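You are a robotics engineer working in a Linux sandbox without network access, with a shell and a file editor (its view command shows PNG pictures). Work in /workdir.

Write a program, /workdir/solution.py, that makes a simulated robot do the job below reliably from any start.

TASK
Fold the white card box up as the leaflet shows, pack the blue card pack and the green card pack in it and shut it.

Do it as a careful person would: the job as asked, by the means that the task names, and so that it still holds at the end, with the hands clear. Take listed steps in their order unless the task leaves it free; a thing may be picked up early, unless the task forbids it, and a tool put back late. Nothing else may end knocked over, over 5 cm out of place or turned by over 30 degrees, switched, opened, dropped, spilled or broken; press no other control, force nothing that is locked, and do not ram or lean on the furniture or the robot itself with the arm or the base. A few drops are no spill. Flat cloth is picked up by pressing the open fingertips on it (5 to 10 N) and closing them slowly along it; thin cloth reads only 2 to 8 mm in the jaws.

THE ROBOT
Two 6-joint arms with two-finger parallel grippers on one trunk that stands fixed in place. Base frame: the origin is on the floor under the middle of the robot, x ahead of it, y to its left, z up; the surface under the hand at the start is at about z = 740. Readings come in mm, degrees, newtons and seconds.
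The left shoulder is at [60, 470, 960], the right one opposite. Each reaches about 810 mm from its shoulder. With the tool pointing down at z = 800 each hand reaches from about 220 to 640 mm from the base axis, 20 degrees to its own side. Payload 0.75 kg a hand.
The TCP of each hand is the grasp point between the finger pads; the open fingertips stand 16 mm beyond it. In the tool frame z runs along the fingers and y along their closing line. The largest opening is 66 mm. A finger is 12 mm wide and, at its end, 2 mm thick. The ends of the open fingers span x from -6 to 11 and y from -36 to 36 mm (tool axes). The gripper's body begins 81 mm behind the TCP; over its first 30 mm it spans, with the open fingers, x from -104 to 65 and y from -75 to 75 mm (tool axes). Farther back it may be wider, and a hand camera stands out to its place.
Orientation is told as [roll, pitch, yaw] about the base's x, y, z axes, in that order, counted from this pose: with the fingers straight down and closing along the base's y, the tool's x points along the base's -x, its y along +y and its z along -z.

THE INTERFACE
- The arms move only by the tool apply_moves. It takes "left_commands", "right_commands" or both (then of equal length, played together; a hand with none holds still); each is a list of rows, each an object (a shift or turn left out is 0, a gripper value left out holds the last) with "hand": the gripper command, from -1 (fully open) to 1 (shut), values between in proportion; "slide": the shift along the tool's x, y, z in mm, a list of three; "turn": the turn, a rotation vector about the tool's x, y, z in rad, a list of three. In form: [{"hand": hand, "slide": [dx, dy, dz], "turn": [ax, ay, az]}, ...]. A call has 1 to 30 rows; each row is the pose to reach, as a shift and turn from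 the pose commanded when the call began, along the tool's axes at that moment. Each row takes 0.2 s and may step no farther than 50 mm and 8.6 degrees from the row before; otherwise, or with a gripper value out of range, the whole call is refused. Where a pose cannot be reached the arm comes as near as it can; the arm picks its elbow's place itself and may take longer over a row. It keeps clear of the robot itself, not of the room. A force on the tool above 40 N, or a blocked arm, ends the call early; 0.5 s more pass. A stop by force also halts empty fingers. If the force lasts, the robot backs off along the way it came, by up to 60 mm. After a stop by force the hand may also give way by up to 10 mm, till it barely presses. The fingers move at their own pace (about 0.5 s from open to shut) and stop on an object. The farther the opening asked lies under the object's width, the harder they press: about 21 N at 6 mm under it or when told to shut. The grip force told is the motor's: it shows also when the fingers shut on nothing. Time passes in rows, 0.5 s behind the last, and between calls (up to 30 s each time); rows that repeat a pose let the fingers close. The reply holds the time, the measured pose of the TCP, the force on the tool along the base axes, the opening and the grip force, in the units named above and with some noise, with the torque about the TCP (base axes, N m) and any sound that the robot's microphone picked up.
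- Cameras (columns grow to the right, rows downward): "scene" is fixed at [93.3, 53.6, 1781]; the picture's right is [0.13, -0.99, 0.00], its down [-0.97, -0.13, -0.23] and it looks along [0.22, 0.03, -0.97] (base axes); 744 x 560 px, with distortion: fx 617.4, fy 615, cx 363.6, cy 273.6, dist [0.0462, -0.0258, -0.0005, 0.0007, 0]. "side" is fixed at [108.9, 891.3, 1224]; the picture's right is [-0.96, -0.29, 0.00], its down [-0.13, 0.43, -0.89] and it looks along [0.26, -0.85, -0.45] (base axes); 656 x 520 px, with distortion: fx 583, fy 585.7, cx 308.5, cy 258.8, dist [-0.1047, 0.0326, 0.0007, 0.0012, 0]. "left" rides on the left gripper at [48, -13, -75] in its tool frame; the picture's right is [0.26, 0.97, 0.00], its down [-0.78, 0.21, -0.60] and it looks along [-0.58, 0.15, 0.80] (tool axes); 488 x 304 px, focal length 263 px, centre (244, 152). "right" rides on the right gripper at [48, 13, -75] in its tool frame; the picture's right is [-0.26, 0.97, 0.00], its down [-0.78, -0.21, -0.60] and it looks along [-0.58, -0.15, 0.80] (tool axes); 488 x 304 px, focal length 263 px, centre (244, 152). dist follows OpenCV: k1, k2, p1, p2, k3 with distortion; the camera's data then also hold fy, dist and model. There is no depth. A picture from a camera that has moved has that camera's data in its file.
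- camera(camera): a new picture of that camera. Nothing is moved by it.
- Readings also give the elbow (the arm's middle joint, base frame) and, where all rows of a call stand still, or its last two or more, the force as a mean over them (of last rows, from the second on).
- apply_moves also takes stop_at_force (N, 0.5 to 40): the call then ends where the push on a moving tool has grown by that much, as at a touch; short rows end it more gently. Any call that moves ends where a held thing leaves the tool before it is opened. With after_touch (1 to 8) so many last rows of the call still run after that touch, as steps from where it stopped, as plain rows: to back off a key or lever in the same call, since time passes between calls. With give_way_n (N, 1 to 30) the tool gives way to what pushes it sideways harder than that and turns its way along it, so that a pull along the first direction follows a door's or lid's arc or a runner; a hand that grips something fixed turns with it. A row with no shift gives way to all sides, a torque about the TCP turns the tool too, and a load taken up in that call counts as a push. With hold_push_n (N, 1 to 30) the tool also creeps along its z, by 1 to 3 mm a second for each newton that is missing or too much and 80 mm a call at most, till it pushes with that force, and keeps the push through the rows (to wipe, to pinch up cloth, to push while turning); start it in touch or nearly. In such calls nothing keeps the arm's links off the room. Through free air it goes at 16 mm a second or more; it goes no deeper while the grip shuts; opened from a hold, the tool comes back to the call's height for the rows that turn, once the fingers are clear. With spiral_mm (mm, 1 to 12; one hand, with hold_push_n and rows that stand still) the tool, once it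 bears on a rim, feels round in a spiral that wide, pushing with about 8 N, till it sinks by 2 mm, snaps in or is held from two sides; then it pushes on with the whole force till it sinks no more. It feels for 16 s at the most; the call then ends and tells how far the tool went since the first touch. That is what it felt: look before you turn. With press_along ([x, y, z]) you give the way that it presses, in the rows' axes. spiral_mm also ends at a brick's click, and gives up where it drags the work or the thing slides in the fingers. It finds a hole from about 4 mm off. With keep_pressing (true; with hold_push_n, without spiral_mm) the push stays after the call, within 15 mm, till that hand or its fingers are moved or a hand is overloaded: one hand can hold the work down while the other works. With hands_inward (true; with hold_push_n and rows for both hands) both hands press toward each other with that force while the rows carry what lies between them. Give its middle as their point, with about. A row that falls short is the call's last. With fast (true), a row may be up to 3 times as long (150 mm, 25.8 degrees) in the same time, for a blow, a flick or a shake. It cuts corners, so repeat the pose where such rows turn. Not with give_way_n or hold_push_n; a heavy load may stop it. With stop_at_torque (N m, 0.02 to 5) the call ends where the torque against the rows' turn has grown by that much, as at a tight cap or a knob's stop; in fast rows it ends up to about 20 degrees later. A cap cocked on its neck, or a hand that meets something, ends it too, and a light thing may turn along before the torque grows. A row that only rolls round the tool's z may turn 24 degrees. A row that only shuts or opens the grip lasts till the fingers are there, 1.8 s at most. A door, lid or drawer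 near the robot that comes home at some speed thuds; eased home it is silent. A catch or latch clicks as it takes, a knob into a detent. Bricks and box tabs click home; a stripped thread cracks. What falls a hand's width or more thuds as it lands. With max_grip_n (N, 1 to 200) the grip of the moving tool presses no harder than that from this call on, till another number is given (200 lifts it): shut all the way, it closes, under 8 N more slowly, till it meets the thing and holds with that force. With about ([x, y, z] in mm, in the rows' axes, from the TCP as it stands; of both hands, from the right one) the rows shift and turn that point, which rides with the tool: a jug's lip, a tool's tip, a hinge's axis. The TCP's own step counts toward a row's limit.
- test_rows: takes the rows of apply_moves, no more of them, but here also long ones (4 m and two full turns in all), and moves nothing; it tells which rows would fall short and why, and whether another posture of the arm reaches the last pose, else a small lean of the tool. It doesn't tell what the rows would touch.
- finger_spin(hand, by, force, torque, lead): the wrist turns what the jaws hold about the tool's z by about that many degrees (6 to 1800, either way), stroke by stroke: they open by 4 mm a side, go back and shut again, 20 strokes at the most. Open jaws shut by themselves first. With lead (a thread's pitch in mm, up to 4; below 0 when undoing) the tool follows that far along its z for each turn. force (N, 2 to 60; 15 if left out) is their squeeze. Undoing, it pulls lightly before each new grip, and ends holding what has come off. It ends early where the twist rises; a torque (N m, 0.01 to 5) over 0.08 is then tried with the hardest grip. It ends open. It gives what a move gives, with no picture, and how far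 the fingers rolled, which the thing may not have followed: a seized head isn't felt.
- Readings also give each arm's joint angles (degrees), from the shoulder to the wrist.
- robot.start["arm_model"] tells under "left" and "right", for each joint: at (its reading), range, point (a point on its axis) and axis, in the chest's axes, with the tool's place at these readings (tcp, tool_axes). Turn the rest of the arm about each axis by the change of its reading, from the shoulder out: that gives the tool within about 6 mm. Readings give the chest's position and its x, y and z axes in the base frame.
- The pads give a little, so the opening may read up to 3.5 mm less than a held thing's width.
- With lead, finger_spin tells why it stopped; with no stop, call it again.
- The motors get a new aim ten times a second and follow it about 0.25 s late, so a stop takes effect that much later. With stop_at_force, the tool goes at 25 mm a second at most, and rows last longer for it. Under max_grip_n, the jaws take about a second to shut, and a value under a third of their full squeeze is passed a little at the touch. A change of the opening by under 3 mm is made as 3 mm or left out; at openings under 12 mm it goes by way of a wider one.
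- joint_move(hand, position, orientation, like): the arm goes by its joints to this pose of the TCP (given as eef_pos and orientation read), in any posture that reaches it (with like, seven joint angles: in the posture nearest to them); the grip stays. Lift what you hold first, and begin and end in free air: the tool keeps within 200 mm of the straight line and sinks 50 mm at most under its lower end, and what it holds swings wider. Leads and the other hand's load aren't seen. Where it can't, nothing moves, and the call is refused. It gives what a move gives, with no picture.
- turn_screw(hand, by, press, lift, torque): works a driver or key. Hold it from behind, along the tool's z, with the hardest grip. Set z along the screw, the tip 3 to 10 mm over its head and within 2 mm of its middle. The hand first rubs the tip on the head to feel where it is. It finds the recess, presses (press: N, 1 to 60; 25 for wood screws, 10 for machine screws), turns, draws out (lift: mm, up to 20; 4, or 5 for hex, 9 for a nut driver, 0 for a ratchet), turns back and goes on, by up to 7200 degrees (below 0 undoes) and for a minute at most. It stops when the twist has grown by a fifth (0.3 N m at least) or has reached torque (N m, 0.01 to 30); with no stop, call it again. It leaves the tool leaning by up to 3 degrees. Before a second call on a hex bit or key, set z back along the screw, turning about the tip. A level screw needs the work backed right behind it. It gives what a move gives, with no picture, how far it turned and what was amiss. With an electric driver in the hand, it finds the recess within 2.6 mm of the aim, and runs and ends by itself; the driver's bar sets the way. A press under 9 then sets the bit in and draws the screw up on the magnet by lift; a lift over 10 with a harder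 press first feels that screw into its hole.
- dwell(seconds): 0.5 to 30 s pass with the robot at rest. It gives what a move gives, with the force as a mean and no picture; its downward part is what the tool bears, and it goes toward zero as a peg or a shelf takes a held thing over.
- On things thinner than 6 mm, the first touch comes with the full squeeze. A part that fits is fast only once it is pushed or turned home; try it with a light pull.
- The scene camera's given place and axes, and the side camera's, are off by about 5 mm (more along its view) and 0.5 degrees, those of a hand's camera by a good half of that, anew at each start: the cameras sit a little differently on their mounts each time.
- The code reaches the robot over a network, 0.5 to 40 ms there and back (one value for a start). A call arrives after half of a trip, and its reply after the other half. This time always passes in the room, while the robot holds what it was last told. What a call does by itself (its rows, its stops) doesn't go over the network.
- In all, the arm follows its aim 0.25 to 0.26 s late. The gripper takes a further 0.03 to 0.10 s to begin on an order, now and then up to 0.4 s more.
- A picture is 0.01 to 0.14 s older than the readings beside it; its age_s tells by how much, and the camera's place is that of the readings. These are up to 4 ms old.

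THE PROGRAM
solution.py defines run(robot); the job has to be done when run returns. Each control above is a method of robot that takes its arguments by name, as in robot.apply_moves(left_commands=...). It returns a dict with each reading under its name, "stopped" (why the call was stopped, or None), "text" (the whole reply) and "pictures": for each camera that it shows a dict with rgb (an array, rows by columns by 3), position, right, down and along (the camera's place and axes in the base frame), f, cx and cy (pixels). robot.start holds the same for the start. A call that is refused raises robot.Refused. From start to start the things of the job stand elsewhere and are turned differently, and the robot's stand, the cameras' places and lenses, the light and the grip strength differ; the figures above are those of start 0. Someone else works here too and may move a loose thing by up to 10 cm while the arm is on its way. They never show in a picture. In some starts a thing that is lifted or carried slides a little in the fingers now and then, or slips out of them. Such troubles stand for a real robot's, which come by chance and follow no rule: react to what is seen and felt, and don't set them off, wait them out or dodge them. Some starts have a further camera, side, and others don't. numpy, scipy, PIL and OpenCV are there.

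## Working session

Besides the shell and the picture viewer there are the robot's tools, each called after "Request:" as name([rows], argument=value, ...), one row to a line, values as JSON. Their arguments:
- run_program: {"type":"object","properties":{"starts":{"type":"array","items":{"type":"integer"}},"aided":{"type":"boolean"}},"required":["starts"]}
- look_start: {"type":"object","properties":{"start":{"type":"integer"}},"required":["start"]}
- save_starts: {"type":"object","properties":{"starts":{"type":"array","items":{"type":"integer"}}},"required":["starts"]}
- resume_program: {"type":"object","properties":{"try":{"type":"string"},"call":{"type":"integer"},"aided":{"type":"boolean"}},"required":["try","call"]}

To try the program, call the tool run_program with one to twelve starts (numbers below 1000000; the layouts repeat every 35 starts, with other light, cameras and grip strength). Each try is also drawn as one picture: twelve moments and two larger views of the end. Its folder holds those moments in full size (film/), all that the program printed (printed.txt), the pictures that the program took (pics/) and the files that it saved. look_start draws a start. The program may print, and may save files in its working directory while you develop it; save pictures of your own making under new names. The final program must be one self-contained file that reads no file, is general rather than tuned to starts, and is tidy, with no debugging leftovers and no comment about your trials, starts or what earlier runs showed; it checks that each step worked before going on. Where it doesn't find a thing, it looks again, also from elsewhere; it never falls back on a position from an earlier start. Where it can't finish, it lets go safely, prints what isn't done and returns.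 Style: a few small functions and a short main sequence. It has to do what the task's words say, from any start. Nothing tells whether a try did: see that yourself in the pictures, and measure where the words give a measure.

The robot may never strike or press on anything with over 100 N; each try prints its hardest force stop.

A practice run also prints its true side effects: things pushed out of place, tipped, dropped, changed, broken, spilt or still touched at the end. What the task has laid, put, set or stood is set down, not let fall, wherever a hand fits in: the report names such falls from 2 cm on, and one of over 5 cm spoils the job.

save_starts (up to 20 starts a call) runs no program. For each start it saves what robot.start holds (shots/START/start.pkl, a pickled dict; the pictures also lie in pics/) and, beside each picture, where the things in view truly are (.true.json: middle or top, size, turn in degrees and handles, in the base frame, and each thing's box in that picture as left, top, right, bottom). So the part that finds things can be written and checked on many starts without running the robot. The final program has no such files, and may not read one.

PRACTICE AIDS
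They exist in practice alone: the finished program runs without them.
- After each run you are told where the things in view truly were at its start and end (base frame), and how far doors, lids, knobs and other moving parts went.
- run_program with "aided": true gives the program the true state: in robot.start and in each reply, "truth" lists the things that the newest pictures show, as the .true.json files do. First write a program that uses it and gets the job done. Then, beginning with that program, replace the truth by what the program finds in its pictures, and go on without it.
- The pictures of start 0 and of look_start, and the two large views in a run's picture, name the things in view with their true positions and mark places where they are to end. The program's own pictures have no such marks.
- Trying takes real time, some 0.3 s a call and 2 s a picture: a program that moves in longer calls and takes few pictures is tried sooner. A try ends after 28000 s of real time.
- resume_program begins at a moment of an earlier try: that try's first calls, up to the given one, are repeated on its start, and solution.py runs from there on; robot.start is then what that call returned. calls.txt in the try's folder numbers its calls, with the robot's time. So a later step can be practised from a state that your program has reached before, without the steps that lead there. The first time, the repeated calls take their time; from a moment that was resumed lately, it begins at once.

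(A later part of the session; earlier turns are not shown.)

Request:
run_program(starts=[305,306,307,308,309,310,311,312,313,314,315,316])

```text
start 305: the program ran to its end; ended at 1034 s after 388 calls; force stops 0; side effects: none; picture: runs/074_start305/film.png
truly, at the start (base frame, mm): white card box middle [424.0, 20.0, 741.0], turned -7.0 degrees; blue card pack middle [359.0, -289.0, 748.0], turned 161.0 degrees; white card box inside top [424.0, 21.0, 743.0], turned -7.0 degrees; green card pack middle [515.0, 509.0, 748.0], turned 31.0 degrees; white card box left front ear middle [297.0, -66.0, 741.0], turned to -0.0 degrees (shut 90.0, open 0.0); white card box front wall middle [411.0, -83.0, 741.0], turned to -0.0 degrees (shut 90.0, open 0.0); white card box wall top middle [407.0, -115.0, 741.0], turned to -0.0 degrees (shut 90.0, open 0.0); white card box inner wall middle [403.0, -147.0, 741.0], turned to -0.0 degrees (shut 90.0, open 0.0); white card box left side middle [309.0, 34.0, 741.0], turned to -0.0 degrees (shut 90.0, open 0.0); white card box left lid wing middle [346.0, 235.0, 741.0], turned to 0.0 degrees (shut 90.0, open 0.0); white card box lid middle [448.0, 219.0, 741.0], turned to -0.0 degrees (shut 90.0, open 0.0); white card box left back ear middle [321.0, 133.0, 741.0], turned to 0.0 degrees (shut 90.0, open 0.0); white card box right front ear middle [526.0, -94.0, 741.0], turned to -0.0 degrees (shut 90.0, open 0.0); white card box lid flap middle [460.0, 312.0, 741.0], turned to 0.0 degrees (shut 90.0, open 0.0); white card box back wall middle [436.0, 122.0, 741.0], turned to -0.0 degrees (shut 90.0, open 0.0); white card box right side middle [539.0, 5.0, 741.0], turned to -0.0 degrees (shut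 90.0, open 0.0)
truly, at the end (base frame, mm): green card pack middle [321.0, -10.0, 751.0], turned -90.0 degrees; white card box wall top middle [352.0, -87.0, 799.0], turned to 94.7 degrees (shut 90.0, open 0.0); white card box front wall middle [352.0, -91.0, 771.0], turned to 89.5 degrees (shut 90.0, open 0.0); corner carton middle [760.0, -455.0, 762.0], turned -94.0 degrees; white card box inner wall middle [352.0, -84.0, 770.0], turned to 84.6 degrees (shut 90.0, open 0.0); white card box lid flap middle [352.0, -79.0, 774.0], turned to 87.4 degrees (shut 90.0, open 0.0); wax tin middle [760.0, -350.0, 767.0], turned -79.0 degrees
truly, parts that move: white card box left front ear turns from 90 (shut) to 0 (open) degrees: -0 at the start, -5.7 to 172 on the way, 89.6 at the end; white card box front wall turns from 90 (shut) to 0 (open) degrees: -0 at the start, -0 to 90.6 on the way, 89.5 at the end; white card box wall top turns from 90 (shut) to 0 (open) degrees: -0 at the start, -0.1 to 97.4 on the way, 94.7 at the end; white card box inner wall turns from 90 (shut) to 0 (open) degrees: -0 at the start, -0.1 to 110.4 on the way, 84.6 at the end; white card box left side turns from 90 (shut) to 0 (open) degrees: -0 at the start, -0 to 137.5 on the way, 89.8 at the end; white card box left lid wing turns from 90 (shut) to 0 (open) degrees: 0 at the start, 0 to 149.6 on the way, 89 at the end; white card box lid turns from 90 (shut) to 0 (open) degrees: -0 at the start, -0.2 to 91.5 on the way, 91.5 at the end; white card box left back ear turns from 90 (shut) to 0 (open) degrees: 0 at the start, -5.6 to 172 on the way, 92.4 at the end
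The box is folded, packed and shut.

start 306: the program ran to its end; ended at 1069 s after 413 calls; force stops 2, the hardest at 42 N; side effects: none; picture: runs/074_start306/film.png
truly, at the start (base frame, mm): white card box middle [298.0, -1.0, 741.0], turned 28.0 degrees; blue card pack middle [500.0, -257.0, 748.0], turned 64.0 degrees; white card box inside top [297.0, 1.0, 743.0], turned 28.0 degrees; green card pack middle [431.0, 521.0, 748.0], turned -130.0 degrees; white card box right back ear middle [353.0, 142.0, 741.0], turned to 0.0 degrees (shut 90.0, open 0.0); white card box right lid wing middle [293.0, 229.0, 741.0], turned to 0.0 degrees (shut 90.0, open 0.0); white card box front wall middle [346.0, -92.0, 741.0], turned to -0.0 degrees (shut 90.0, open 0.0); white card box wall top middle [361.0, -121.0, 741.0], turned to -0.0 degrees (shut 90.0, open 0.0); white card box inner wall middle [376.0, -149.0, 741.0], turned to -0.0 degrees (shut 90.0, open 0.0); white card box right side middle [400.0, 53.0, 741.0], turned to -0.0 degrees (shut 90.0, open 0.0); white card box left front ear middle [243.0, -143.0, 741.0], turned to -0.0 degrees (shut 90.0, open 0.0); white card box lid middle [203.0, 177.0, 741.0], turned to -0.0 degrees (shut 90.0, open 0.0); white card box back wall middle [249.0, 90.0, 741.0], turned to -0.0 degrees (shut 90.0, open 0.0); white card box right front ear middle [447.0, -35.0, 741.0], turned to -0.0 degrees (shut 90.0, open 0.0); white card box left side middle [195.0, -55.0, 741.0], turned to 0.0 degrees (shut 90.0, open 0.0); white card box lid flap middle [159.0, 259.0, 741.0], turned to 0.0 degrees (shut 90.0, open 0.0)
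truly, at the end (base frame, mm): green card pack middle [326.0, -10.0, 751.0], turned 89.0 degrees; corner carton middle [660.0, -455.0, 762.0], turned -94.0 degrees; wax tin middle [660.0, -350.0, 767.0], turned -79.0 degrees; chalk tub middle [740.0, 530.0, 777.0], turned -96.0 degrees; staple carton middle [660.0, -240.0, 762.0], turned -103.0 degrees; white card box wall top middle [358.0, -89.0, 799.0], turned to 93.5 degrees (shut 90.0, open 0.0); white card box front wall middle [358.0, -92.0, 771.0], turned to 89.5 degrees (shut 90.0, open 0.0); paste tub middle [760.0, -450.0, 777.0], turned -82.0 degrees; white card box inner wall middle [358.0, -85.0, 770.0], turned to 85.8 degrees (shut 90.0, open 0.0); white card box lid flap middle [358.0, -81.0, 777.0], turned to 88.6 degrees (shut 90.0, open 0.0); eyelet carton middle [760.0, -340.0, 762.0], turned -88.0 degrees
truly, parts that move: white card box right back ear turns from 90 (shut) to 0 (open) degrees: 0 at the start, -5.9 to 172 on the way, 92.1 at the end; white card box right lid wing turns from 90 (shut) to 0 (open) degrees: 0 at the start, 0 to 150.6 on the way, 89.6 at the end; white card box front wall turns from 90 (shut) to 0 (open) degrees: -0 at the start, -0 to 90.7 on the way, 89.5 at the end; white card box wall top turns from 90 (shut) to 0 (open) degrees: -0 at the start, -0.1 to 96.5 on the way, 93.5 at the end; white card box inner wall turns from 90 (shut) to 0 (open) degrees: -0 at the start, -0.2 to 111.5 on the way, 85.8 at the end; white card box right side turns from 90 (shut) to 0 (open) degrees: -0 at the start, -0 to 137.6 on the way, 89.6 at the end; white card box left front ear turns from 90 (shut) to 0 (open) degrees: -0 at the start, -6.8 to 172 on the way, 89.6 at the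 end; white card box lid turns from 90 (shut) to 0 (open) degrees: -0 at the start, -2.2 to 90.8 on the way, 90.8 at the end
The box is folded, packed and shut.

start 307: the program ran to its end; ended at 997 s after 397 calls; force stops 0; side effects: none; picture: runs/074_start307/film.png
truly, at the start (base frame, mm): white card box middle [386.0, 5.0, 741.0], turned 27.0 degrees; blue card pack middle [431.0, -319.0, 748.0], turned 172.0 degrees; white card box inside top [386.0, 7.0, 743.0], turned 27.0 degrees; green card pack middle [298.0, 470.0, 748.0], turned 76.0 degrees; white card box right lid wing middle [385.0, 235.0, 741.0], turned to 0.0 degrees (shut 90.0, open 0.0); white card box right back ear middle [443.0, 147.0, 741.0], turned to 0.0 degrees (shut 90.0, open 0.0); white card box lid middle [294.0, 184.0, 741.0], turned to -0.0 degrees (shut 90.0, open 0.0); white card box back wall middle [339.0, 97.0, 741.0], turned to -0.0 degrees (shut 90.0, open 0.0); white card box right side middle [489.0, 58.0, 741.0], turned to -0.0 degrees (shut 90.0, open 0.0); white card box lid flap middle [251.0, 267.0, 741.0], turned to 0.0 degrees (shut 90.0, open 0.0); white card box left side middle [284.0, -48.0, 741.0], turned to -0.0 degrees (shut 90.0, open 0.0); white card box left lid wing middle [200.0, 139.0, 741.0], turned to 0.0 degrees (shut 90.0, open 0.0); white card box left front ear middle [330.0, -137.0, 741.0], turned to -0.0 degrees (shut 90.0, open 0.0); white card box left back ear middle [238.0, 41.0, 741.0], turned to 0.0 degrees (shut 90.0, open 0.0); white card box right front ear middle [535.0, -31.0, 741.0], turned to -0.0 degrees (shut 90.0, open 0.0); white card box front wall middle [434.0, -87.0, 741.0], turned to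 -0.0 degrees (shut 90.0, open 0.0)
truly, at the end (base frame, mm): white card box middle [354.0, -11.0, 741.0], turned 1.0 degrees; blue card pack middle [403.0, -8.0, 751.0], turned -93.0 degrees; white card box inside top [354.0, -10.0, 743.0], turned 1.0 degrees; green card pack middle [322.0, -4.0, 751.0], turned 90.0 degrees; white card box lid flap middle [351.0, 263.0, 788.0], turned to 68.3 degrees (shut 90.0, open 0.0); white card box right lid wing middle [434.0, 190.0, 778.0], turned to 89.9 degrees (shut 90.0, open 0.0); white card box lid middle [352.0, 189.0, 756.0], turned to 0.6 degrees (shut 90.0, open 0.0); white card box left lid wing middle [269.0, 189.0, 778.0], turned to 88.4 degrees (shut 90.0, open 0.0); white card box wall top middle [355.0, -82.0, 799.0], turned to 93.8 degrees (shut 90.0, open 0.0); corner carton middle [760.0, -455.0, 762.0], turned -94.0 degrees; white card box front wall middle [355.0, -86.0, 771.0], turned to 89.5 degrees (shut 90.0, open 0.0); white card box inner wall middle [355.0, -79.0, 770.0], turned to 85.5 degrees (shut 90.0, open 0.0); wax tin middle [760.0, -350.0, 767.0], turned -79.0 degrees
truly, parts that move: white card box right lid wing turns from 90 (shut) to 0 (open) degrees: 0 at the start, 0 to 151 on the way, 89.9 at the end; white card box right back ear turns from 90 (shut) to 0 (open) degrees: 0 at the start, -5.9 to 172 on the way, 91.9 at the end; white card box lid turns from 90 (shut) to 0 (open) degrees: -0 at the start, -0.3 to 15.1 on the way, 0.6 at the end; white card box back wall turns from 90 (shut) to 0 (open) degrees: -0 at the start, -1.4 to 82 on the way, 6.3 at the end; white card box right side turns from 90 (shut) to 0 (open) degrees: -0 at the start, -0 to 137.6 on the way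, 89.7 at the end; white card box lid flap turns from 90 (shut) to 0 (open) degrees: 0 at the start, 0 to 117.1 on the way, 68.3 at the end; white card box left side turns from 90 (shut) to 0 (open) degrees: -0 at the start, -0 to 139 on the way, 89.5 at the end; white card box left lid wing turns from 90 (shut) to 0 (open) degrees: 0 at the start, 0 to 148.7 on the way, 88.4 at the end
Stopped (the green pack is no longer where it was). Not done: pack the green pack; shut the lid

start 308: the program ran to its end; ended at 1031 s after 392 calls; force stops 0; side effects: none; picture: runs/074_start308/film.png
truly, at the start (base frame, mm): white card box middle [335.0, 94.0, 741.0], turned -27.0 degrees; blue card pack middle [290.0, -232.0, 748.0], turned -81.0 degrees; white card box inside top [335.0, 96.0, 743.0], turned -27.0 degrees; green card pack middle [303.0, 487.0, 748.0], turned -45.0 degrees; white card box front wall middle [287.0, 3.0, 741.0], turned to -0.0 degrees (shut 90.0, open 0.0); white card box wall top middle [272.0, -26.0, 741.0], turned to -0.0 degrees (shut 90.0, open 0.0); white card box inner wall middle [258.0, -54.0, 741.0], turned to -0.0 degrees (shut 90.0, open 0.0); white card box left lid wing middle [336.0, 324.0, 741.0], turned to 0.0 degrees (shut 90.0, open 0.0); white card box right front ear middle [391.0, -47.0, 741.0], turned to -0.0 degrees (shut 90.0, open 0.0); white card box left front ear middle [186.0, 58.0, 741.0], turned to -0.0 degrees (shut 90.0, open 0.0); white card box left back ear middle [278.0, 236.0, 741.0], turned to 0.0 degrees (shut 90.0, open 0.0); white card box right side middle [437.0, 41.0, 741.0], turned to -0.0 degrees (shut 90.0, open 0.0); white card box lid middle [427.0, 273.0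, 741.0], turned to -0.0 degrees (shut 90.0, open 0.0); white card box left side middle [232.0, 148.0, 741.0], turned to -0.0 degrees (shut 90.0, open 0.0); white card box back wall middle [382.0, 186.0, 741.0], turned to -0.0 degrees (shut 90.0, open 0.0); white card box lid flap middle [470.0, 356.0, 741.0], turned to 0.0 degrees (shut 90.0, open 0.0)
truly, at the end (base frame, mm): green card pack middle [326.0, -8.0, 751.0], turned -90.0 degrees; corner carton middle [660.0, -405.0, 762.0], turned -94.0 degrees; wax tin middle [660.0, -300.0, 767.0], turned -79.0 degrees; chalk tub middle [740.0, 580.0, 777.0], turned -96.0 degrees; white card box wall top middle [357.0, -84.0, 799.0], turned to 93.9 degrees (shut 90.0, open 0.0); paste tub middle [760.0, -400.0, 777.0], turned -82.0 degrees; white card box front wall middle [357.0, -87.0, 771.0], turned to 89.5 degrees (shut 90.0, open 0.0); white card box inner wall middle [357.0, -80.0, 770.0], turned to 85.4 degrees (shut 90.0, open 0.0); white card box lid flap middle [357.0, -76.0, 774.0], turned to 87.3 degrees (shut 90.0, open 0.0); staple carton middle [660.0, -190.0, 762.0], turned -103.0 degrees
truly, parts that move: white card box front wall turns from 90 (shut) to 0 (open) degrees: -0 at the start, -0 to 90.7 on the way, 89.5 at the end; white card box wall top turns from 90 (shut) to 0 (open) degrees: -0 at the start, -0.1 to 95.2 on the way, 93.9 at the end; white card box inner wall turns from 90 (shut) to 0 (open) degrees: -0 at the start, -0 to 109.4 on the way, 85.4 at the end; white card box left lid wing turns from 90 (shut) to 0 (open) degrees: 0 at the start, 0 to 149.6 on the way, 89 at the end; white card box right front ear turns from 90 (shut) to 0 (open) degrees: -0 at the start, -7.9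 to 169.9 on the way, 89.6 at the end; white card box left front ear turns from 90 (shut) to 0 (open) degrees: -0 at the start, -8.4 to 172 on the way, 89.6 at the end; white card box left back ear turns from 90 (shut) to 0 (open) degrees: 0 at the start, -8.4 to 172 on the way, 94 at the end; white card box right side turns from 90 (shut) to 0 (open) degrees: -0 at the start, -0 to 138.6 on the way, 89.7 at the end
The box is folded, packed and shut.

start 309: the program ran to its end; ended at 1052 s after 398 calls; force stops 0; side effects: none; picture: runs/074_start309/film.png
truly, at the start (base frame, mm): white card box middle [421.0, 105.0, 741.0], turned 4.0 degrees; blue card pack middle [430.0, -198.0, 748.0], turned 147.0 degrees; white card box inside top [421.0, 106.0, 743.0], turned 4.0 degrees; green card pack middle [326.0, 471.0, 748.0], turned 99.0 degrees; white card box lid middle [407.0, 305.0, 741.0], turned to -0.0 degrees (shut 90.0, open 0.0); white card box left lid wing middle [303.0, 301.0, 741.0], turned to 0.0 degrees (shut 90.0, open 0.0); white card box back wall middle [414.0, 208.0, 741.0], turned to -0.0 degrees (shut 90.0, open 0.0); white card box left back ear middle [299.0, 196.0, 741.0], turned to 0.0 degrees (shut 90.0, open 0.0); white card box lid flap middle [400.0, 398.0, 741.0], turned to 0.0 degrees (shut 90.0, open 0.0); white card box left front ear middle [313.0, -4.0, 741.0], turned to -0.0 degrees (shut 90.0, open 0.0); white card box right lid wing middle [510.0, 316.0, 741.0], turned to 0.0 degrees (shut 90.0, open 0.0); white card box wall top middle [431.0, -31.0, 741.0], turned to -0.0 degrees (shut 90.0, open 0.0); white card box inner wall middle [433.0, -63.0, 741.0], turned to -0.0 degrees (shut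 90.0, open 0.0); white card box front wall middle [429.0, 2.0, 741.0], turned to -0.0 degrees (shut 90.0, open 0.0); white card box right back ear middle [529.0, 213.0, 741.0], turned to 0.0 degrees (shut 90.0, open 0.0); white card box left side middle [306.0, 96.0, 741.0], turned to -0.0 degrees (shut 90.0, open 0.0)
truly, at the end (base frame, mm): white card box middle [352.0, -15.0, 741.0], turned 0.0 degrees; green card pack middle [319.0, -6.0, 751.0], turned 90.0 degrees; white card box wall top middle [352.0, -86.0, 799.0], turned to 93.8 degrees (shut 90.0, open 0.0); white card box front wall middle [352.0, -89.0, 771.0], turned to 89.5 degrees (shut 90.0, open 0.0); white card box inner wall middle [352.0, -82.0, 770.0], turned to 85.5 degrees (shut 90.0, open 0.0); white card box lid flap middle [352.0, -78.0, 775.0], turned to 87.8 degrees (shut 90.0, open 0.0); corner carton middle [760.0, -405.0, 762.0], turned -94.0 degrees; leaflet middle [703.0, 224.0, 873.0], turned -82.0 degrees
truly, parts that move: white card box lid turns from 90 (shut) to 0 (open) degrees: -0 at the start, -2.2 to 91.3 on the way, 91.3 at the end; white card box left lid wing turns from 90 (shut) to 0 (open) degrees: 0 at the start, 0 to 148.5 on the way, 88.4 at the end; white card box back wall turns from 90 (shut) to 0 (open) degrees: -0 at the start, -1.4 to 90.5 on the way, 88.4 at the end; white card box left back ear turns from 90 (shut) to 0 (open) degrees: 0 at the start, -5.5 to 172 on the way, 93.7 at the end; white card box lid flap turns from 90 (shut) to 0 (open) degrees: 0 at the start, 0 to 116.1 on the way, 87.8 at the end; white card box left front ear turns from 90 (shut) to 0 (open) degrees: -0 at the start, -5.5 to 172 on the way, 89.6 at the end; white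 card box right lid wing turns from 90 (shut) to 0 (open) degrees: 0 at the start, 0 to 154.4 on the way, 92 at the end; white card box wall top turns from 90 (shut) to 0 (open) degrees: -0 at the start, -0.1 to 96.2 on the way, 93.8 at the end
The box is folded, packed and shut.

start 310: the program ran to its end; ended at 1055 s after 399 calls; force stops 0; side effects: none; picture: runs/074_start310/film.png
truly, at the start (base frame, mm): white card box middle [399.0, 61.0, 741.0], turned -9.0 degrees; blue card pack middle [515.0, -297.0, 748.0], turned -113.0 degrees; white card box inside top [399.0, 62.0, 743.0], turned -9.0 degrees; green card pack middle [406.0, 477.0, 748.0], turned 170.0 degrees; white card box front wall middle [383.0, -41.0, 741.0], turned to -0.0 degrees (shut 90.0, open 0.0); white card box wall top middle [378.0, -73.0, 741.0], turned to -0.0 degrees (shut 90.0, open 0.0); white card box inner wall middle [373.0, -105.0, 741.0], turned to -0.0 degrees (shut 90.0, open 0.0); white card box left front ear middle [269.0, -20.0, 741.0], turned to -0.0 degrees (shut 90.0, open 0.0); white card box left side middle [285.0, 79.0, 741.0], turned to -0.0 degrees (shut 90.0, open 0.0); white card box right front ear middle [497.0, -56.0, 741.0], turned to -0.0 degrees (shut 90.0, open 0.0); white card box left back ear middle [301.0, 178.0, 741.0], turned to 0.0 degrees (shut 90.0, open 0.0); white card box back wall middle [415.0, 163.0, 741.0], turned to -0.0 degrees (shut 90.0, open 0.0); white card box left lid wing middle [329.0, 279.0, 741.0], turned to 0.0 degrees (shut 90.0, open 0.0); white card box lid middle [431.0, 260.0, 741.0], turned to -0.0 degrees (shut 90.0, open 0.0); white card box right side middle [513.0, 42.0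, 741.0], turned to -0.0 degrees (shut 90.0, open 0.0); white card box lid flap middle [446.0, 352.0, 741.0], turned to 0.0 degrees (shut 90.0, open 0.0)
truly, at the end (base frame, mm): green card pack middle [321.0, 2.0, 751.0], turned 91.0 degrees; corner carton middle [710.0, -455.0, 762.0], turned -94.0 degrees; wax tin middle [710.0, -350.0, 767.0], turned -79.0 degrees; white card box wall top middle [351.0, -76.0, 799.0], turned to 94.5 degrees (shut 90.0, open 0.0); white card box front wall middle [351.0, -79.0, 771.0], turned to 89.5 degrees (shut 90.0, open 0.0); white card box inner wall middle [351.0, -72.0, 770.0], turned to 84.7 degrees (shut 90.0, open 0.0); white card box lid flap middle [351.0, -68.0, 775.0], turned to 87.7 degrees (shut 90.0, open 0.0); staple carton middle [710.0, -240.0, 762.0], turned -103.0 degrees; chalk tub middle [790.0, 530.0, 777.0], turned -96.0 degrees
truly, parts that move: white card box front wall turns from 90 (shut) to 0 (open) degrees: -0 at the start, -0 to 90.6 on the way, 89.5 at the end; white card box wall top turns from 90 (shut) to 0 (open) degrees: -0 at the start, -0.1 to 95.8 on the way, 94.5 at the end; white card box inner wall turns from 90 (shut) to 0 (open) degrees: -0 at the start, -0.1 to 110.3 on the way, 84.7 at the end; white card box left front ear turns from 90 (shut) to 0 (open) degrees: -0 at the start, -6.2 to 172 on the way, 89.6 at the end; white card box left side turns from 90 (shut) to 0 (open) degrees: -0 at the start, -0 to 137.8 on the way, 89.7 at the end; white card box right front ear turns from 90 (shut) to 0 (open) degrees: -0 at the start, -8.3 to 167.9 on the way, 89.6 at the end; white card box left back ear turns from 90 (shut) to 0 (open) degrees: 0 at the start, -6.2 to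 172 on the way, 94.1 at the end; white card box back wall turns from 90 (shut) to 0 (open) degrees: -0 at the start, -1.4 to 90.5 on the way, 88.6 at the end
The box is folded, packed and shut.

start 311: the program ran to its end; ended at 1048 s after 394 calls; force stops 0; side effects: none; picture: runs/074_start311/film.png
truly, at the start (base frame, mm): white card box middle [386.0, 207.0, 741.0], turned -28.0 degrees; blue card pack middle [504.0, -190.0, 748.0], turned -83.0 degrees; white card box inside top [387.0, 208.0, 743.0], turned -28.0 degrees; green card pack middle [313.0, 468.0, 748.0], turned -105.0 degrees; white card box left lid wing middle [390.0, 436.0, 741.0], turned to 0.0 degrees (shut 90.0, open 0.0); white card box lid middle [480.0, 385.0, 741.0], turned to -0.0 degrees (shut 90.0, open 0.0); white card box left back ear middle [331.0, 349.0, 741.0], turned to 0.0 degrees (shut 90.0, open 0.0); white card box back wall middle [434.0, 298.0, 741.0], turned to -0.0 degrees (shut 90.0, open 0.0); white card box lid flap middle [523.0, 468.0, 741.0], turned to 0.0 degrees (shut 90.0, open 0.0); white card box left side middle [284.0, 261.0, 741.0], turned to -0.0 degrees (shut 90.0, open 0.0); white card box right lid wing middle [573.0, 340.0, 741.0], turned to 0.0 degrees (shut 90.0, open 0.0); white card box right back ear middle [535.0, 242.0, 741.0], turned to 0.0 degrees (shut 90.0, open 0.0); white card box right side middle [488.0, 153.0, 741.0], turned to -0.0 degrees (shut 90.0, open 0.0); white card box left front ear middle [237.0, 172.0, 741.0], turned to -0.0 degrees (shut 90.0, open 0.0); white card box front wall middle [338.0, 115.0, 741.0], turned to -0.0 degrees (shut 90.0, open 0.0); white card box wall top middle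 [323.0, 87.0, 741.0], turned to -0.0 degrees (shut 90.0, open 0.0)
truly, at the end (base frame, mm): green card pack middle [319.0, -6.0, 751.0], turned -90.0 degrees; white card box wall top middle [351.0, -83.0, 799.0], turned to 93.8 degrees (shut 90.0, open 0.0); white card box front wall middle [351.0, -86.0, 771.0], turned to 89.5 degrees (shut 90.0, open 0.0); white card box inner wall middle [351.0, -79.0, 770.0], turned to 85.4 degrees (shut 90.0, open 0.0); white card box lid flap middle [351.0, -74.0, 775.0], turned to 87.9 degrees (shut 90.0, open 0.0); corner carton middle [760.0, -355.0, 762.0], turned -94.0 degrees
truly, parts that move: white card box left lid wing turns from 90 (shut) to 0 (open) degrees: 0 at the start, 0 to 147.8 on the way, 88.2 at the end; white card box lid turns from 90 (shut) to 0 (open) degrees: -0 at the start, -0.2 to 91.2 on the way, 91.2 at the end; white card box left back ear turns from 90 (shut) to 0 (open) degrees: 0 at the start, -6.4 to 172 on the way, 94.2 at the end; white card box back wall turns from 90 (shut) to 0 (open) degrees: -0 at the start, -0.9 to 90.5 on the way, 88.6 at the end; white card box lid flap turns from 90 (shut) to 0 (open) degrees: 0 at the start, 0 to 118.2 on the way, 87.9 at the end; white card box left side turns from 90 (shut) to 0 (open) degrees: -0 at the start, -0 to 137.9 on the way, 89.6 at the end; white card box right lid wing turns from 90 (shut) to 0 (open) degrees: 0 at the start, 0 to 153.2 on the way, 91.2 at the end; white card box right back ear turns from 90 (shut) to 0 (open) degrees: 0 at the start, -7.9 to 172 on the way, 92.6 at the end
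The box is folded, packed and shut.

start 312: the program ran to its end; ended at 1058 s after 404 calls; force stops 0; side effects: none; picture: runs/074_start312/film.png
truly, at the start (base frame, mm): white card box middle [345.0, 41.0, 741.0], turned 2.0 degrees; blue card pack middle [427.0, -232.0, 748.0], turned -13.0 degrees; white card box inside top [345.0, 43.0, 743.0], turned 2.0 degrees; green card pack middle [368.0, 496.0, 748.0], turned 152.0 degrees; white card box left front ear middle [234.0, -63.0, 741.0], turned to -0.0 degrees (shut 90.0, open 0.0); white card box front wall middle [349.0, -62.0, 741.0], turned to -0.0 degrees (shut 90.0, open 0.0); white card box wall top middle [351.0, -95.0, 741.0], turned to -0.0 degrees (shut 90.0, open 0.0); white card box left side middle [230.0, 37.0, 741.0], turned to -0.0 degrees (shut 90.0, open 0.0); white card box inner wall middle [352.0, -126.0, 741.0], turned to -0.0 degrees (shut 90.0, open 0.0); white card box right front ear middle [465.0, -55.0, 741.0], turned to -0.0 degrees (shut 90.0, open 0.0); white card box left back ear middle [226.0, 137.0, 741.0], turned to 0.0 degrees (shut 90.0, open 0.0); white card box back wall middle [342.0, 144.0, 741.0], turned to -0.0 degrees (shut 90.0, open 0.0); white card box right side middle [461.0, 45.0, 741.0], turned to -0.0 degrees (shut 90.0, open 0.0); white card box lid flap middle [334.0, 335.0, 741.0], turned to 0.0 degrees (shut 90.0, open 0.0); white card box right lid wing middle [442.0, 249.0, 741.0], turned to 0.0 degrees (shut 90.0, open 0.0); white card box right back ear middle [457.0, 145.0, 741.0], turned to 0.0 degrees (shut 90.0, open 0.0)
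truly, at the end (base frame, mm): white card box middle [344.0, -14.0, 741.0], turned 1.0 degrees; green card pack middle [312.0, -4.0, 751.0], turned 90.0 degrees; corner carton middle [660.0, -455.0, 762.0], turned -94.0 degrees; wax tin middle [660.0, -350.0, 767.0], turned -79.0 degrees; chalk tub middle [740.0, 530.0, 777.0], turned -96.0 degrees; white card box wall top middle [345.0, -85.0, 799.0], turned to 93.7 degrees (shut 90.0, open 0.0); staple carton middle [660.0, -240.0, 762.0], turned -103.0 degrees; white card box front wall middle [345.0, -88.0, 771.0], turned to 89.5 degrees (shut 90.0, open 0.0); white card box inner wall middle [345.0, -81.0, 770.0], turned to 85.5 degrees (shut 90.0, open 0.0); white card box lid flap middle [345.0, -77.0, 778.0], turned to 88.8 degrees (shut 90.0, open 0.0); paste tub middle [760.0, -450.0, 777.0], turned -82.0 degrees
truly, parts that move: white card box left front ear turns from 90 (shut) to 0 (open) degrees: -0 at the start, -9.3 to 172 on the way, 89.6 at the end; white card box front wall turns from 90 (shut) to 0 (open) degrees: -0 at the start, -0 to 90.7 on the way, 89.5 at the end; white card box wall top turns from 90 (shut) to 0 (open) degrees: -0 at the start, -0.1 to 96 on the way, 93.7 at the end; white card box left side turns from 90 (shut) to 0 (open) degrees: -0 at the start, -0 to 139.3 on the way, 89.6 at the end; white card box inner wall turns from 90 (shut) to 0 (open) degrees: -0 at the start, -0 to 109.6 on the way, 85.5 at the end; white card box right front ear turns from 90 (shut) to 0 (open) degrees: -0 at the start, -5.2 to 171.3 on the way, 90.1 at the end; white card box left back ear turns from 90 (shut) to 0 (open) degrees: 0 at the start, -9.2 to 172 on the way, 93.8 at the end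; white card box back wall turns from 90 (shut) to 0 (open) degrees: -0 at the start, -0.2 to 90.5 on the way, 90 at the end
The box is folded, packed and shut.

start 313: the program ran to its end; ended at 1038 s after 402 calls; force stops 0; side effects: none; picture: runs/074_start313/film.png
truly, at the start (base frame, mm): white card box middle [396.0, 67.0, 741.0], turned 10.0 degrees; blue card pack middle [338.0, -229.0, 748.0], turned -69.0 degrees; white card box inside top [396.0, 68.0, 743.0], turned 10.0 degrees; green card pack middle [316.0, 559.0, 748.0], turned -130.0 degrees; white card box right lid wing middle [462.0, 286.0, 741.0], turned to 0.0 degrees (shut 90.0, open 0.0); white card box lid flap middle [344.0, 357.0, 741.0], turned to 0.0 degrees (shut 90.0, open 0.0); white card box lid middle [361.0, 265.0, 741.0], turned to -0.0 degrees (shut 90.0, open 0.0); white card box front wall middle [414.0, -35.0, 741.0], turned to -0.0 degrees (shut 90.0, open 0.0); white card box left front ear middle [300.0, -52.0, 741.0], turned to -0.0 degrees (shut 90.0, open 0.0); white card box wall top middle [420.0, -67.0, 741.0], turned to -0.0 degrees (shut 90.0, open 0.0); white card box left side middle [282.0, 47.0, 741.0], turned to -0.0 degrees (shut 90.0, open 0.0); white card box right back ear middle [492.0, 186.0, 741.0], turned to 0.0 degrees (shut 90.0, open 0.0); white card box inner wall middle [425.0, -98.0, 741.0], turned to -0.0 degrees (shut 90.0, open 0.0); white card box back wall middle [378.0, 168.0, 741.0], turned to -0.0 degrees (shut 90.0, open 0.0); white card box left lid wing middle [258.0, 250.0, 741.0], turned to 0.0 degrees (shut 90.0, open 0.0); white card box right front ear middle [527.0, -12.0, 741.0], turned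 to -0.0 degrees (shut 90.0, open 0.0)
truly, at the end (base frame, mm): green card pack middle [325.0, -5.0, 751.0], turned 90.0 degrees; corner carton middle [710.0, -405.0, 762.0], turned -94.0 degrees; wax tin middle [710.0, -300.0, 767.0], turned -79.0 degrees; white card box wall top middle [356.0, -83.0, 799.0], turned to 93.8 degrees (shut 90.0, open 0.0); white card box front wall middle [356.0, -87.0, 771.0], turned to 89.5 degrees (shut 90.0, open 0.0); white card box inner wall middle [356.0, -79.0, 770.0], turned to 85.5 degrees (shut 90.0, open 0.0); white card box lid flap middle [356.0, -75.0, 774.0], turned to 87.6 degrees (shut 90.0, open 0.0); chalk tub middle [790.0, 580.0, 777.0], turned -96.0 degrees
truly, parts that move: white card box right lid wing turns from 90 (shut) to 0 (open) degrees: 0 at the start, 0 to 151 on the way, 89.8 at the end; white card box lid flap turns from 90 (shut) to 0 (open) degrees: 0 at the start, 0 to 118.4 on the way, 87.6 at the end; white card box lid turns from 90 (shut) to 0 (open) degrees: -0 at the start, -2.1 to 91.4 on the way, 91.4 at the end; white card box front wall turns from 90 (shut) to 0 (open) degrees: -0 at the start, -0 to 90.7 on the way, 89.5 at the end; white card box left front ear turns from 90 (shut) to 0 (open) degrees: -0 at the start, -7.9 to 172 on the way, 89.6 at the end; white card box wall top turns from 90 (shut) to 0 (open) degrees: -0 at the start, -0.1 to 97 on the way, 93.8 at the end; white card box left side turns from 90 (shut) to 0 (open) degrees: -0 at the start, -0 to 138.6 on the way, 89.6 at the end; white card box right back ear turns from 90 (shut) to 0 (open) degrees: 0 at the start, -6.3 to 172 on the way, 92.4 at the end
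The box is folded, packed and shut.

start 314: the program ran to its end; ended at 1058 s after 404 calls; force stops 0; side effects: none; picture: runs/074_start314/film.png
truly, at the start (base frame, mm): white card box middle [400.0, 32.0, 741.0], turned 18.0 degrees; blue card pack middle [364.0, -252.0, 748.0], turned 95.0 degrees; white card box inside top [399.0, 34.0, 743.0], turned 18.0 degrees; green card pack middle [347.0, 419.0, 748.0], turned -106.0 degrees; white card box back wall middle [368.0, 130.0, 741.0], turned to -0.0 degrees (shut 90.0, open 0.0); white card box lid middle [337.0, 223.0, 741.0], turned to -0.0 degrees (shut 90.0, open 0.0); white card box left side middle [290.0, -4.0, 741.0], turned to -0.0 degrees (shut 90.0, open 0.0); white card box left lid wing middle [237.0, 194.0, 741.0], turned to 0.0 degrees (shut 90.0, open 0.0); white card box left back ear middle [259.0, 91.0, 741.0], turned to 0.0 degrees (shut 90.0, open 0.0); white card box left front ear middle [322.0, -99.0, 741.0], turned to -0.0 degrees (shut 90.0, open 0.0); white card box right lid wing middle [434.0, 259.0, 741.0], turned to 0.0 degrees (shut 90.0, open 0.0); white card box lid flap middle [308.0, 312.0, 741.0], turned to -0.0 degrees (shut 90.0, open 0.0); white card box right back ear middle [478.0, 164.0, 741.0], turned to 0.0 degrees (shut 90.0, open 0.0); white card box front wall middle [432.0, -66.0, 741.0], turned to -0.0 degrees (shut 90.0, open 0.0); white card box wall top middle [443.0, -97.0, 741.0], turned to -0.0 degrees (shut 90.0, open 0.0); white card box inner wall middle [453.0, -127.0, 741.0], turned to -0.0 degrees (shut 90.0, open 0.0)
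truly, at the end (base frame, mm): green card pack middle [320.0, -14.0, 751.0], turned -90.0 degrees; white card box wall top middle [352.0, -92.0, 799.0], turned to 94.0 degrees (shut 90.0, open 0.0); white card box front wall middle [352.0, -95.0, 771.0], turned to 89.5 degrees (shut 90.0, open 0.0); white card box inner wall middle [352.0, -88.0, 770.0], turned to 85.3 degrees (shut 90.0, open 0.0); white card box lid flap middle [352.0, -84.0, 779.0], turned to 89.2 degrees (shut 90.0, open 0.0); corner carton middle [760.0, -455.0, 762.0], turned -94.0 degrees; wax tin middle [760.0, -350.0, 767.0], turned -79.0 degrees
truly, parts that move: white card box back wall turns from 90 (shut) to 0 (open) degrees: -0 at the start, -1.3 to 90.5 on the way, 90 at the end; white card box lid turns from 90 (shut) to 0 (open) degrees: -0 at the start, -2.2 to 90 on the way, 90 at the end; white card box left side turns from 90 (shut) to 0 (open) degrees: -0 at the start, -0 to 136.4 on the way, 89.7 at the end; white card box left lid wing turns from 90 (shut) to 0 (open) degrees: 0 at the start, 0 to 147.6 on the way, 88.2 at the end; white card box left back ear turns from 90 (shut) to 0 (open) degrees: 0 at the start, -3.6 to 172 on the way, 93.6 at the end; white card box left front ear turns from 90 (shut) to 0 (open) degrees: -0 at the start, -3.7 to 172 on the way, 89.6 at the end; white card box right lid wing turns from 90 (shut) to 0 (open) degrees: 0 at the start, 0 to 148.9 on the way, 88.6 at the end; white card box lid flap turns from 90 (shut) to 0 (open) degrees: -0 at the start, -0 to 120.1 on the way, 89.2 at the end
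The box is folded, packed and shut.

start 315: the program ran to its end; ended at 1015 s after 387 calls; force stops 0; side effects: none; picture: runs/074_start315/film.png
truly, at the start (base frame, mm): white card box middle [316.0, 9.0, 741.0], turned -10.0 degrees; blue card pack middle [341.0, -277.0, 748.0], turned 79.0 degrees; white card box inside top [316.0, 11.0, 743.0], turned -10.0 degrees; green card pack middle [415.0, 431.0, 748.0], turned -54.0 degrees; white card box lid middle [349.0, 208.0, 741.0], turned to -0.0 degrees (shut 90.0, open 0.0); white card box back wall middle [333.0, 111.0, 741.0], turned to -0.0 degrees (shut 90.0, open 0.0); white card box right lid wing middle [452.0, 194.0, 741.0], turned to 0.0 degrees (shut 90.0, open 0.0); white card box lid flap middle [365.0, 300.0, 741.0], turned to 0.0 degrees (shut 90.0, open 0.0); white card box left lid wing middle [247.0, 228.0, 741.0], turned to 0.0 degrees (shut 90.0, open 0.0); white card box right back ear middle [446.0, 89.0, 741.0], turned to 0.0 degrees (shut 90.0, open 0.0); white card box left back ear middle [218.0, 127.0, 741.0], turned to 0.0 degrees (shut 90.0, open 0.0); leaflet middle [614.0, 183.0, 873.0], turned -92.0 degrees; white card box front wall middle [298.0, -93.0, 741.0], turned to -0.0 degrees (shut 90.0, open 0.0); white card box wall top middle [293.0, -125.0, 741.0], turned to -0.0 degrees (shut 90.0, open 0.0); white card box inner wall middle [288.0, -156.0, 741.0], turned to -0.0 degrees (shut 90.0, open 0.0); white card box left front ear middle [185.0, -70.0, 741.0], turned to -0.0 degrees (shut 90.0, open 0.0)
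truly, at the end (base frame, mm): green card pack middle [316.0, 5.0, 751.0], turned -89.0 degrees; corner carton middle [660.0, -455.0, 762.0], turned -94.0 degrees; wax tin middle [660.0, -350.0, 767.0], turned -79.0 degrees; staple carton middle [660.0, -240.0, 762.0], turned -103.0 degrees; chalk tub middle [740.0, 530.0, 777.0], turned -96.0 degrees; white card box wall top middle [348.0, -77.0, 799.0], turned to 94.0 degrees (shut 90.0, open 0.0); paste tub middle [760.0, -450.0, 777.0], turned -82.0 degrees; white card box front wall middle [348.0, -81.0, 771.0], turned to 89.5 degrees (shut 90.0, open 0.0); white card box inner wall middle [348.0, -73.0, 770.0], turned to 85.3 degrees (shut 90.0, open 0.0); white card box lid flap middle [348.0, -69.0, 775.0], turned to 87.8 degrees (shut 90.0, open 0.0); leaflet middle [614.0, 183.0, 873.0], turned -92.0 degrees; eyelet carton middle [760.0, -340.0, 762.0], turned -88.0 degrees
truly, parts that move: white card box lid turns from 90 (shut) to 0 (open) degrees: -0 at the start, -1.6 to 91.3 on the way, 91.3 at the end; white card box back wall turns from 90 (shut) to 0 (open) degrees: -0 at the start, -1.4 to 90.5 on the way, 88.1 at the end; white card box right lid wing turns from 90 (shut) to 0 (open) degrees: 0 at the start, 0 to 154.3 on the way, 92 at the end; white card box lid flap turns from 90 (shut) to 0 (open) degrees: 0 at the start, 0 to 117.5 on the way, 87.8 at the end; white card box left lid wing turns from 90 (shut) to 0 (open) degrees: 0 at the start, 0 to 153.6 on the way, 91.5 at the end; white card box right back ear turns from 90 (shut) to 0 (open) degrees: 0 at the start, -6.6 to 172 on the way, 92.3 at the end; white card box left back ear turns from 90 (shut) to 0 (open) degrees: 0 at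 the start, -8 to 172 on the way, 92.3 at the end; white card box front wall turns from 90 (shut) to 0 (open) degrees: -0 at the start, -0 to 90.6 on the way, 89.5 at the end
The box is folded, packed and shut.

start 316: the program ran to its end; ended at 1016 s after 391 calls; force stops 0; side effects: none; picture: runs/074_start316/film.png
truly, at the start (base frame, mm): white card box middle [292.0, 60.0, 741.0], turned -18.0 degrees; blue card pack middle [403.0, -284.0, 748.0], turned 70.0 degrees; white card box inside top [293.0, 61.0, 743.0], turned -18.0 degrees; green card pack middle [479.0, 382.0, 748.0], turned 104.0 degrees; white card box front wall middle [261.0, -39.0, 741.0], turned to -0.0 degrees (shut 90.0, open 0.0); white card box wall top middle [251.0, -70.0, 741.0], turned to -0.0 degrees (shut 90.0, open 0.0); white card box inner wall middle [242.0, -100.0, 741.0], turned to -0.0 degrees (shut 90.0, open 0.0); white card box right front ear middle [372.0, -70.0, 741.0], turned to -0.0 degrees (shut 90.0, open 0.0); white card box left front ear middle [152.0, -1.0, 741.0], turned to -0.0 degrees (shut 90.0, open 0.0); white card box right side middle [403.0, 25.0, 741.0], turned to -0.0 degrees (shut 90.0, open 0.0); white card box left side middle [182.0, 95.0, 741.0], turned to -0.0 degrees (shut 90.0, open 0.0); white card box lid flap middle [381.0, 341.0, 741.0], turned to 0.0 degrees (shut 90.0, open 0.0); white card box lid middle [353.0, 252.0, 741.0], turned to -0.0 degrees (shut 90.0, open 0.0); white card box right lid wing middle [453.0, 224.0, 741.0], turned to 0.0 degrees (shut 90.0, open 0.0); white card box back wall middle [323.0, 158.0, 741.0], turned to -0.0 degrees (shut 90.0, open 0.0); white card box right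 back ear middle [433.0, 120.0, 741.0], turned to 0.0 degrees (shut 90.0, open 0.0)
truly, at the end (base frame, mm): white card box middle [357.0, -14.0, 741.0], turned 0.0 degrees; green card pack middle [327.0, -7.0, 751.0], turned 90.0 degrees; corner carton middle [660.0, -455.0, 762.0], turned -94.0 degrees; wax tin middle [660.0, -350.0, 767.0], turned -79.0 degrees; chalk tub middle [740.0, 530.0, 777.0], turned -96.0 degrees; staple carton middle [660.0, -240.0, 762.0], turned -103.0 degrees; white card box wall top middle [357.0, -85.0, 799.0], turned to 93.9 degrees (shut 90.0, open 0.0); paste tub middle [760.0, -450.0, 777.0], turned -82.0 degrees; white card box front wall middle [357.0, -88.0, 771.0], turned to 89.5 degrees (shut 90.0, open 0.0); white card box inner wall middle [357.0, -81.0, 770.0], turned to 85.4 degrees (shut 90.0, open 0.0); white card box lid flap middle [357.0, -77.0, 778.0], turned to 88.8 degrees (shut 90.0, open 0.0); eyelet carton middle [760.0, -340.0, 762.0], turned -88.0 degrees
truly, parts that move: white card box front wall turns from 90 (shut) to 0 (open) degrees: -0 at the start, -0 to 90.7 on the way, 89.5 at the end; white card box wall top turns from 90 (shut) to 0 (open) degrees: -0 at the start, -0.1 to 96.1 on the way, 93.9 at the end; white card box inner wall turns from 90 (shut) to 0 (open) degrees: -0 at the start, -0.1 to 109.3 on the way, 85.4 at the end; white card box right front ear turns from 90 (shut) to 0 (open) degrees: -0 at the start, -8 to 170.1 on the way, 89.6 at the end; white card box left front ear turns from 90 (shut) to 0 (open) degrees: -0 at the start, -7.9 to 172 on the way, 89.6 at the end; white card box right side turns from 90 (shut) to 0 (open) degrees: -0 at the start, -0 to 138.6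 on the way, 89.7 at the end; white card box left side turns from 90 (shut) to 0 (open) degrees: -0 at the start, -0 to 138.6 on the way, 89.6 at the end; white card box lid flap turns from 90 (shut) to 0 (open) degrees: 0 at the start, 0 to 118.3 on the way, 88.8 at the end
The box is folded, packed and shut.
```

View /workdir/runs/074_start307/film.png

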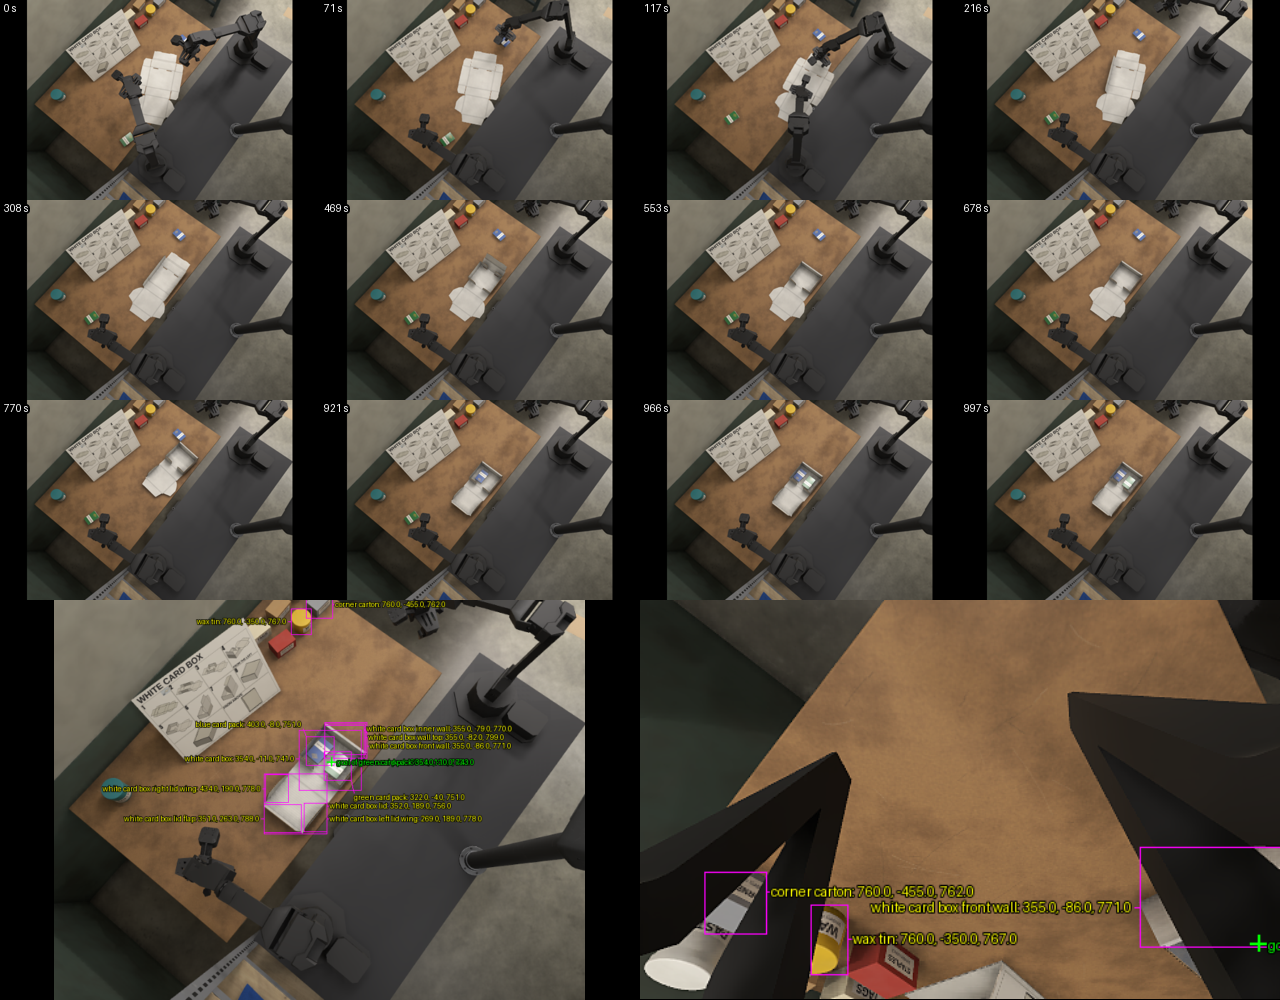

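```bash
cd /workdir; ls runs/074_start307/pics | grep png | tail -25; tail -60 runs/074_start307/calls.txt | cut -c1-200; echo; grep -n -iE 'stop|force' runs/074_start306/calls.txt | cut -c1-260 | head; cat tmp/crop.py; cat dev/build.sh; ls dev
```

```text
330_scene.png
331_side.png
354_scene.png
355_side.png
372_scene.png
373_side.png
379_scene.png
380_side.png
383_right.png
393_scene.png
394_side.png
397_left.png
408_scene.png
409_side.png
413_scene.png
414_side.png
417_left.png
421_scene.png
422_side.png
425_left.png
429_scene.png
430_side.png
433_left.png
437_scene.png
438_side.png
338 900.1 s apply_moves
339 900.1 s camera
340 901.6 s apply_moves
341 903.3 s apply_moves
342 905.6 s apply_moves
343 910.3 s apply_moves
344 912.1 s apply_moves
345 913.6 s apply_moves
346 914.7 s apply_moves
347 916.6 s apply_moves
348 920.5 s apply_moves
349 920.5 s camera
350 920.6 s camera
351 924.8 s apply_moves
352 925.9 s apply_moves
353 925.9 s camera
354 927.3 s apply_moves
355 928.2 s apply_moves
356 930.0 s apply_moves
357 932.1 s apply_moves
358 938.0 s apply_moves
359 939.8 s apply_moves
360 941.3 s apply_moves
361 942.4 s apply_moves
362 944.3 s apply_moves
363 948.5 s apply_moves
364 948.5 s camera
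365 948.6 s camera
366 950.6 s apply_moves
367 951.7 s apply_moves
368 953.0 s apply_moves
369 953.0 s camera
370 953.0 s camera
371 958.4 s apply_moves
372 959.5 s apply_moves
373 959.5 s camera
374 961.0 s apply_moves
375 962.3 s apply_moves
376 966.2 s apply_moves
377 966.2 s camera
378 966.2 s camera
379 971.6 s apply_moves
380 972.7 s apply_moves
381 972.7 s camera
382 974.2 s apply_moves
383 975.5 s apply_moves
384 979.6 s apply_moves
385 979.6 s camera
386 979.7 s camera
387 985.1 s apply_moves
388 986.2 s apply_moves
389 986.2 s camera
390 987.7 s apply_moves
391 989.0 s apply_moves
392 993.1 s apply_moves
393 993.1 s camera
394 993.1 s camera
395 994.8 s apply_moves
396 995.9 s apply_moves
397 997.2 s apply_moves

import cv2,numpy as np,json,glob,sys
run=sys.argv[1]; ims=[]
for n in map(int,sys.argv[2:]):
    row=[]
    for k,name in ((0,'scene'),(1,'side')):
        f=[g for d in range(-1,3) for g in glob.glob(f'runs/{run}/pics/{n+d:03d}_{name}.png')]
        if not f: print('none',n); continue
        im=cv2.imread(f[0]); j=json.load(open(f[0][:-3]+'json'))
        p=np.array([360,-20,770])-j['position']; z=p@j['along']; u=j['cx']+j['f']*(p@j['right'])/z; v=j['cy']+j['f']*(p@j['down'])/z
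        r=int(170*j['f']/z)
        row.append(cv2.resize(cv2.getRectSubPix(im,(2*r,2*r),(u,v)),(480,480),interpolation=cv2.INTER_CUBIC))
    if row: ims.append(np.vstack(row))
cv2.imwrite('tmp/a.png',np.hstack(ims))
#!/bin/bash
# dev/build.sh experiment.py [number of steps] [run to resume] [call]
cd /workdir; (cat src/[a-y]_*.py dev/hooks.py $1; echo "COUNT = ${2:-99}; RESUME = '$3', '$4'") > solution.py; python3 -m py_compile solution.py
boxdata.py
build.sh
calfit.py
dry.py
env.py
final.sh
fingerfit.py
flatfit.py
hooks.py
ident.py
kin.py
lib0.py
log.sh
mont.py
test_find.py
tr.py
vis0.py
x1.py
x10.py
x11.py
x12.py
x13.py
x2.py
x3.py
x4.py
x5.py
x6.py
x7.py
x8.py
x9.py
```

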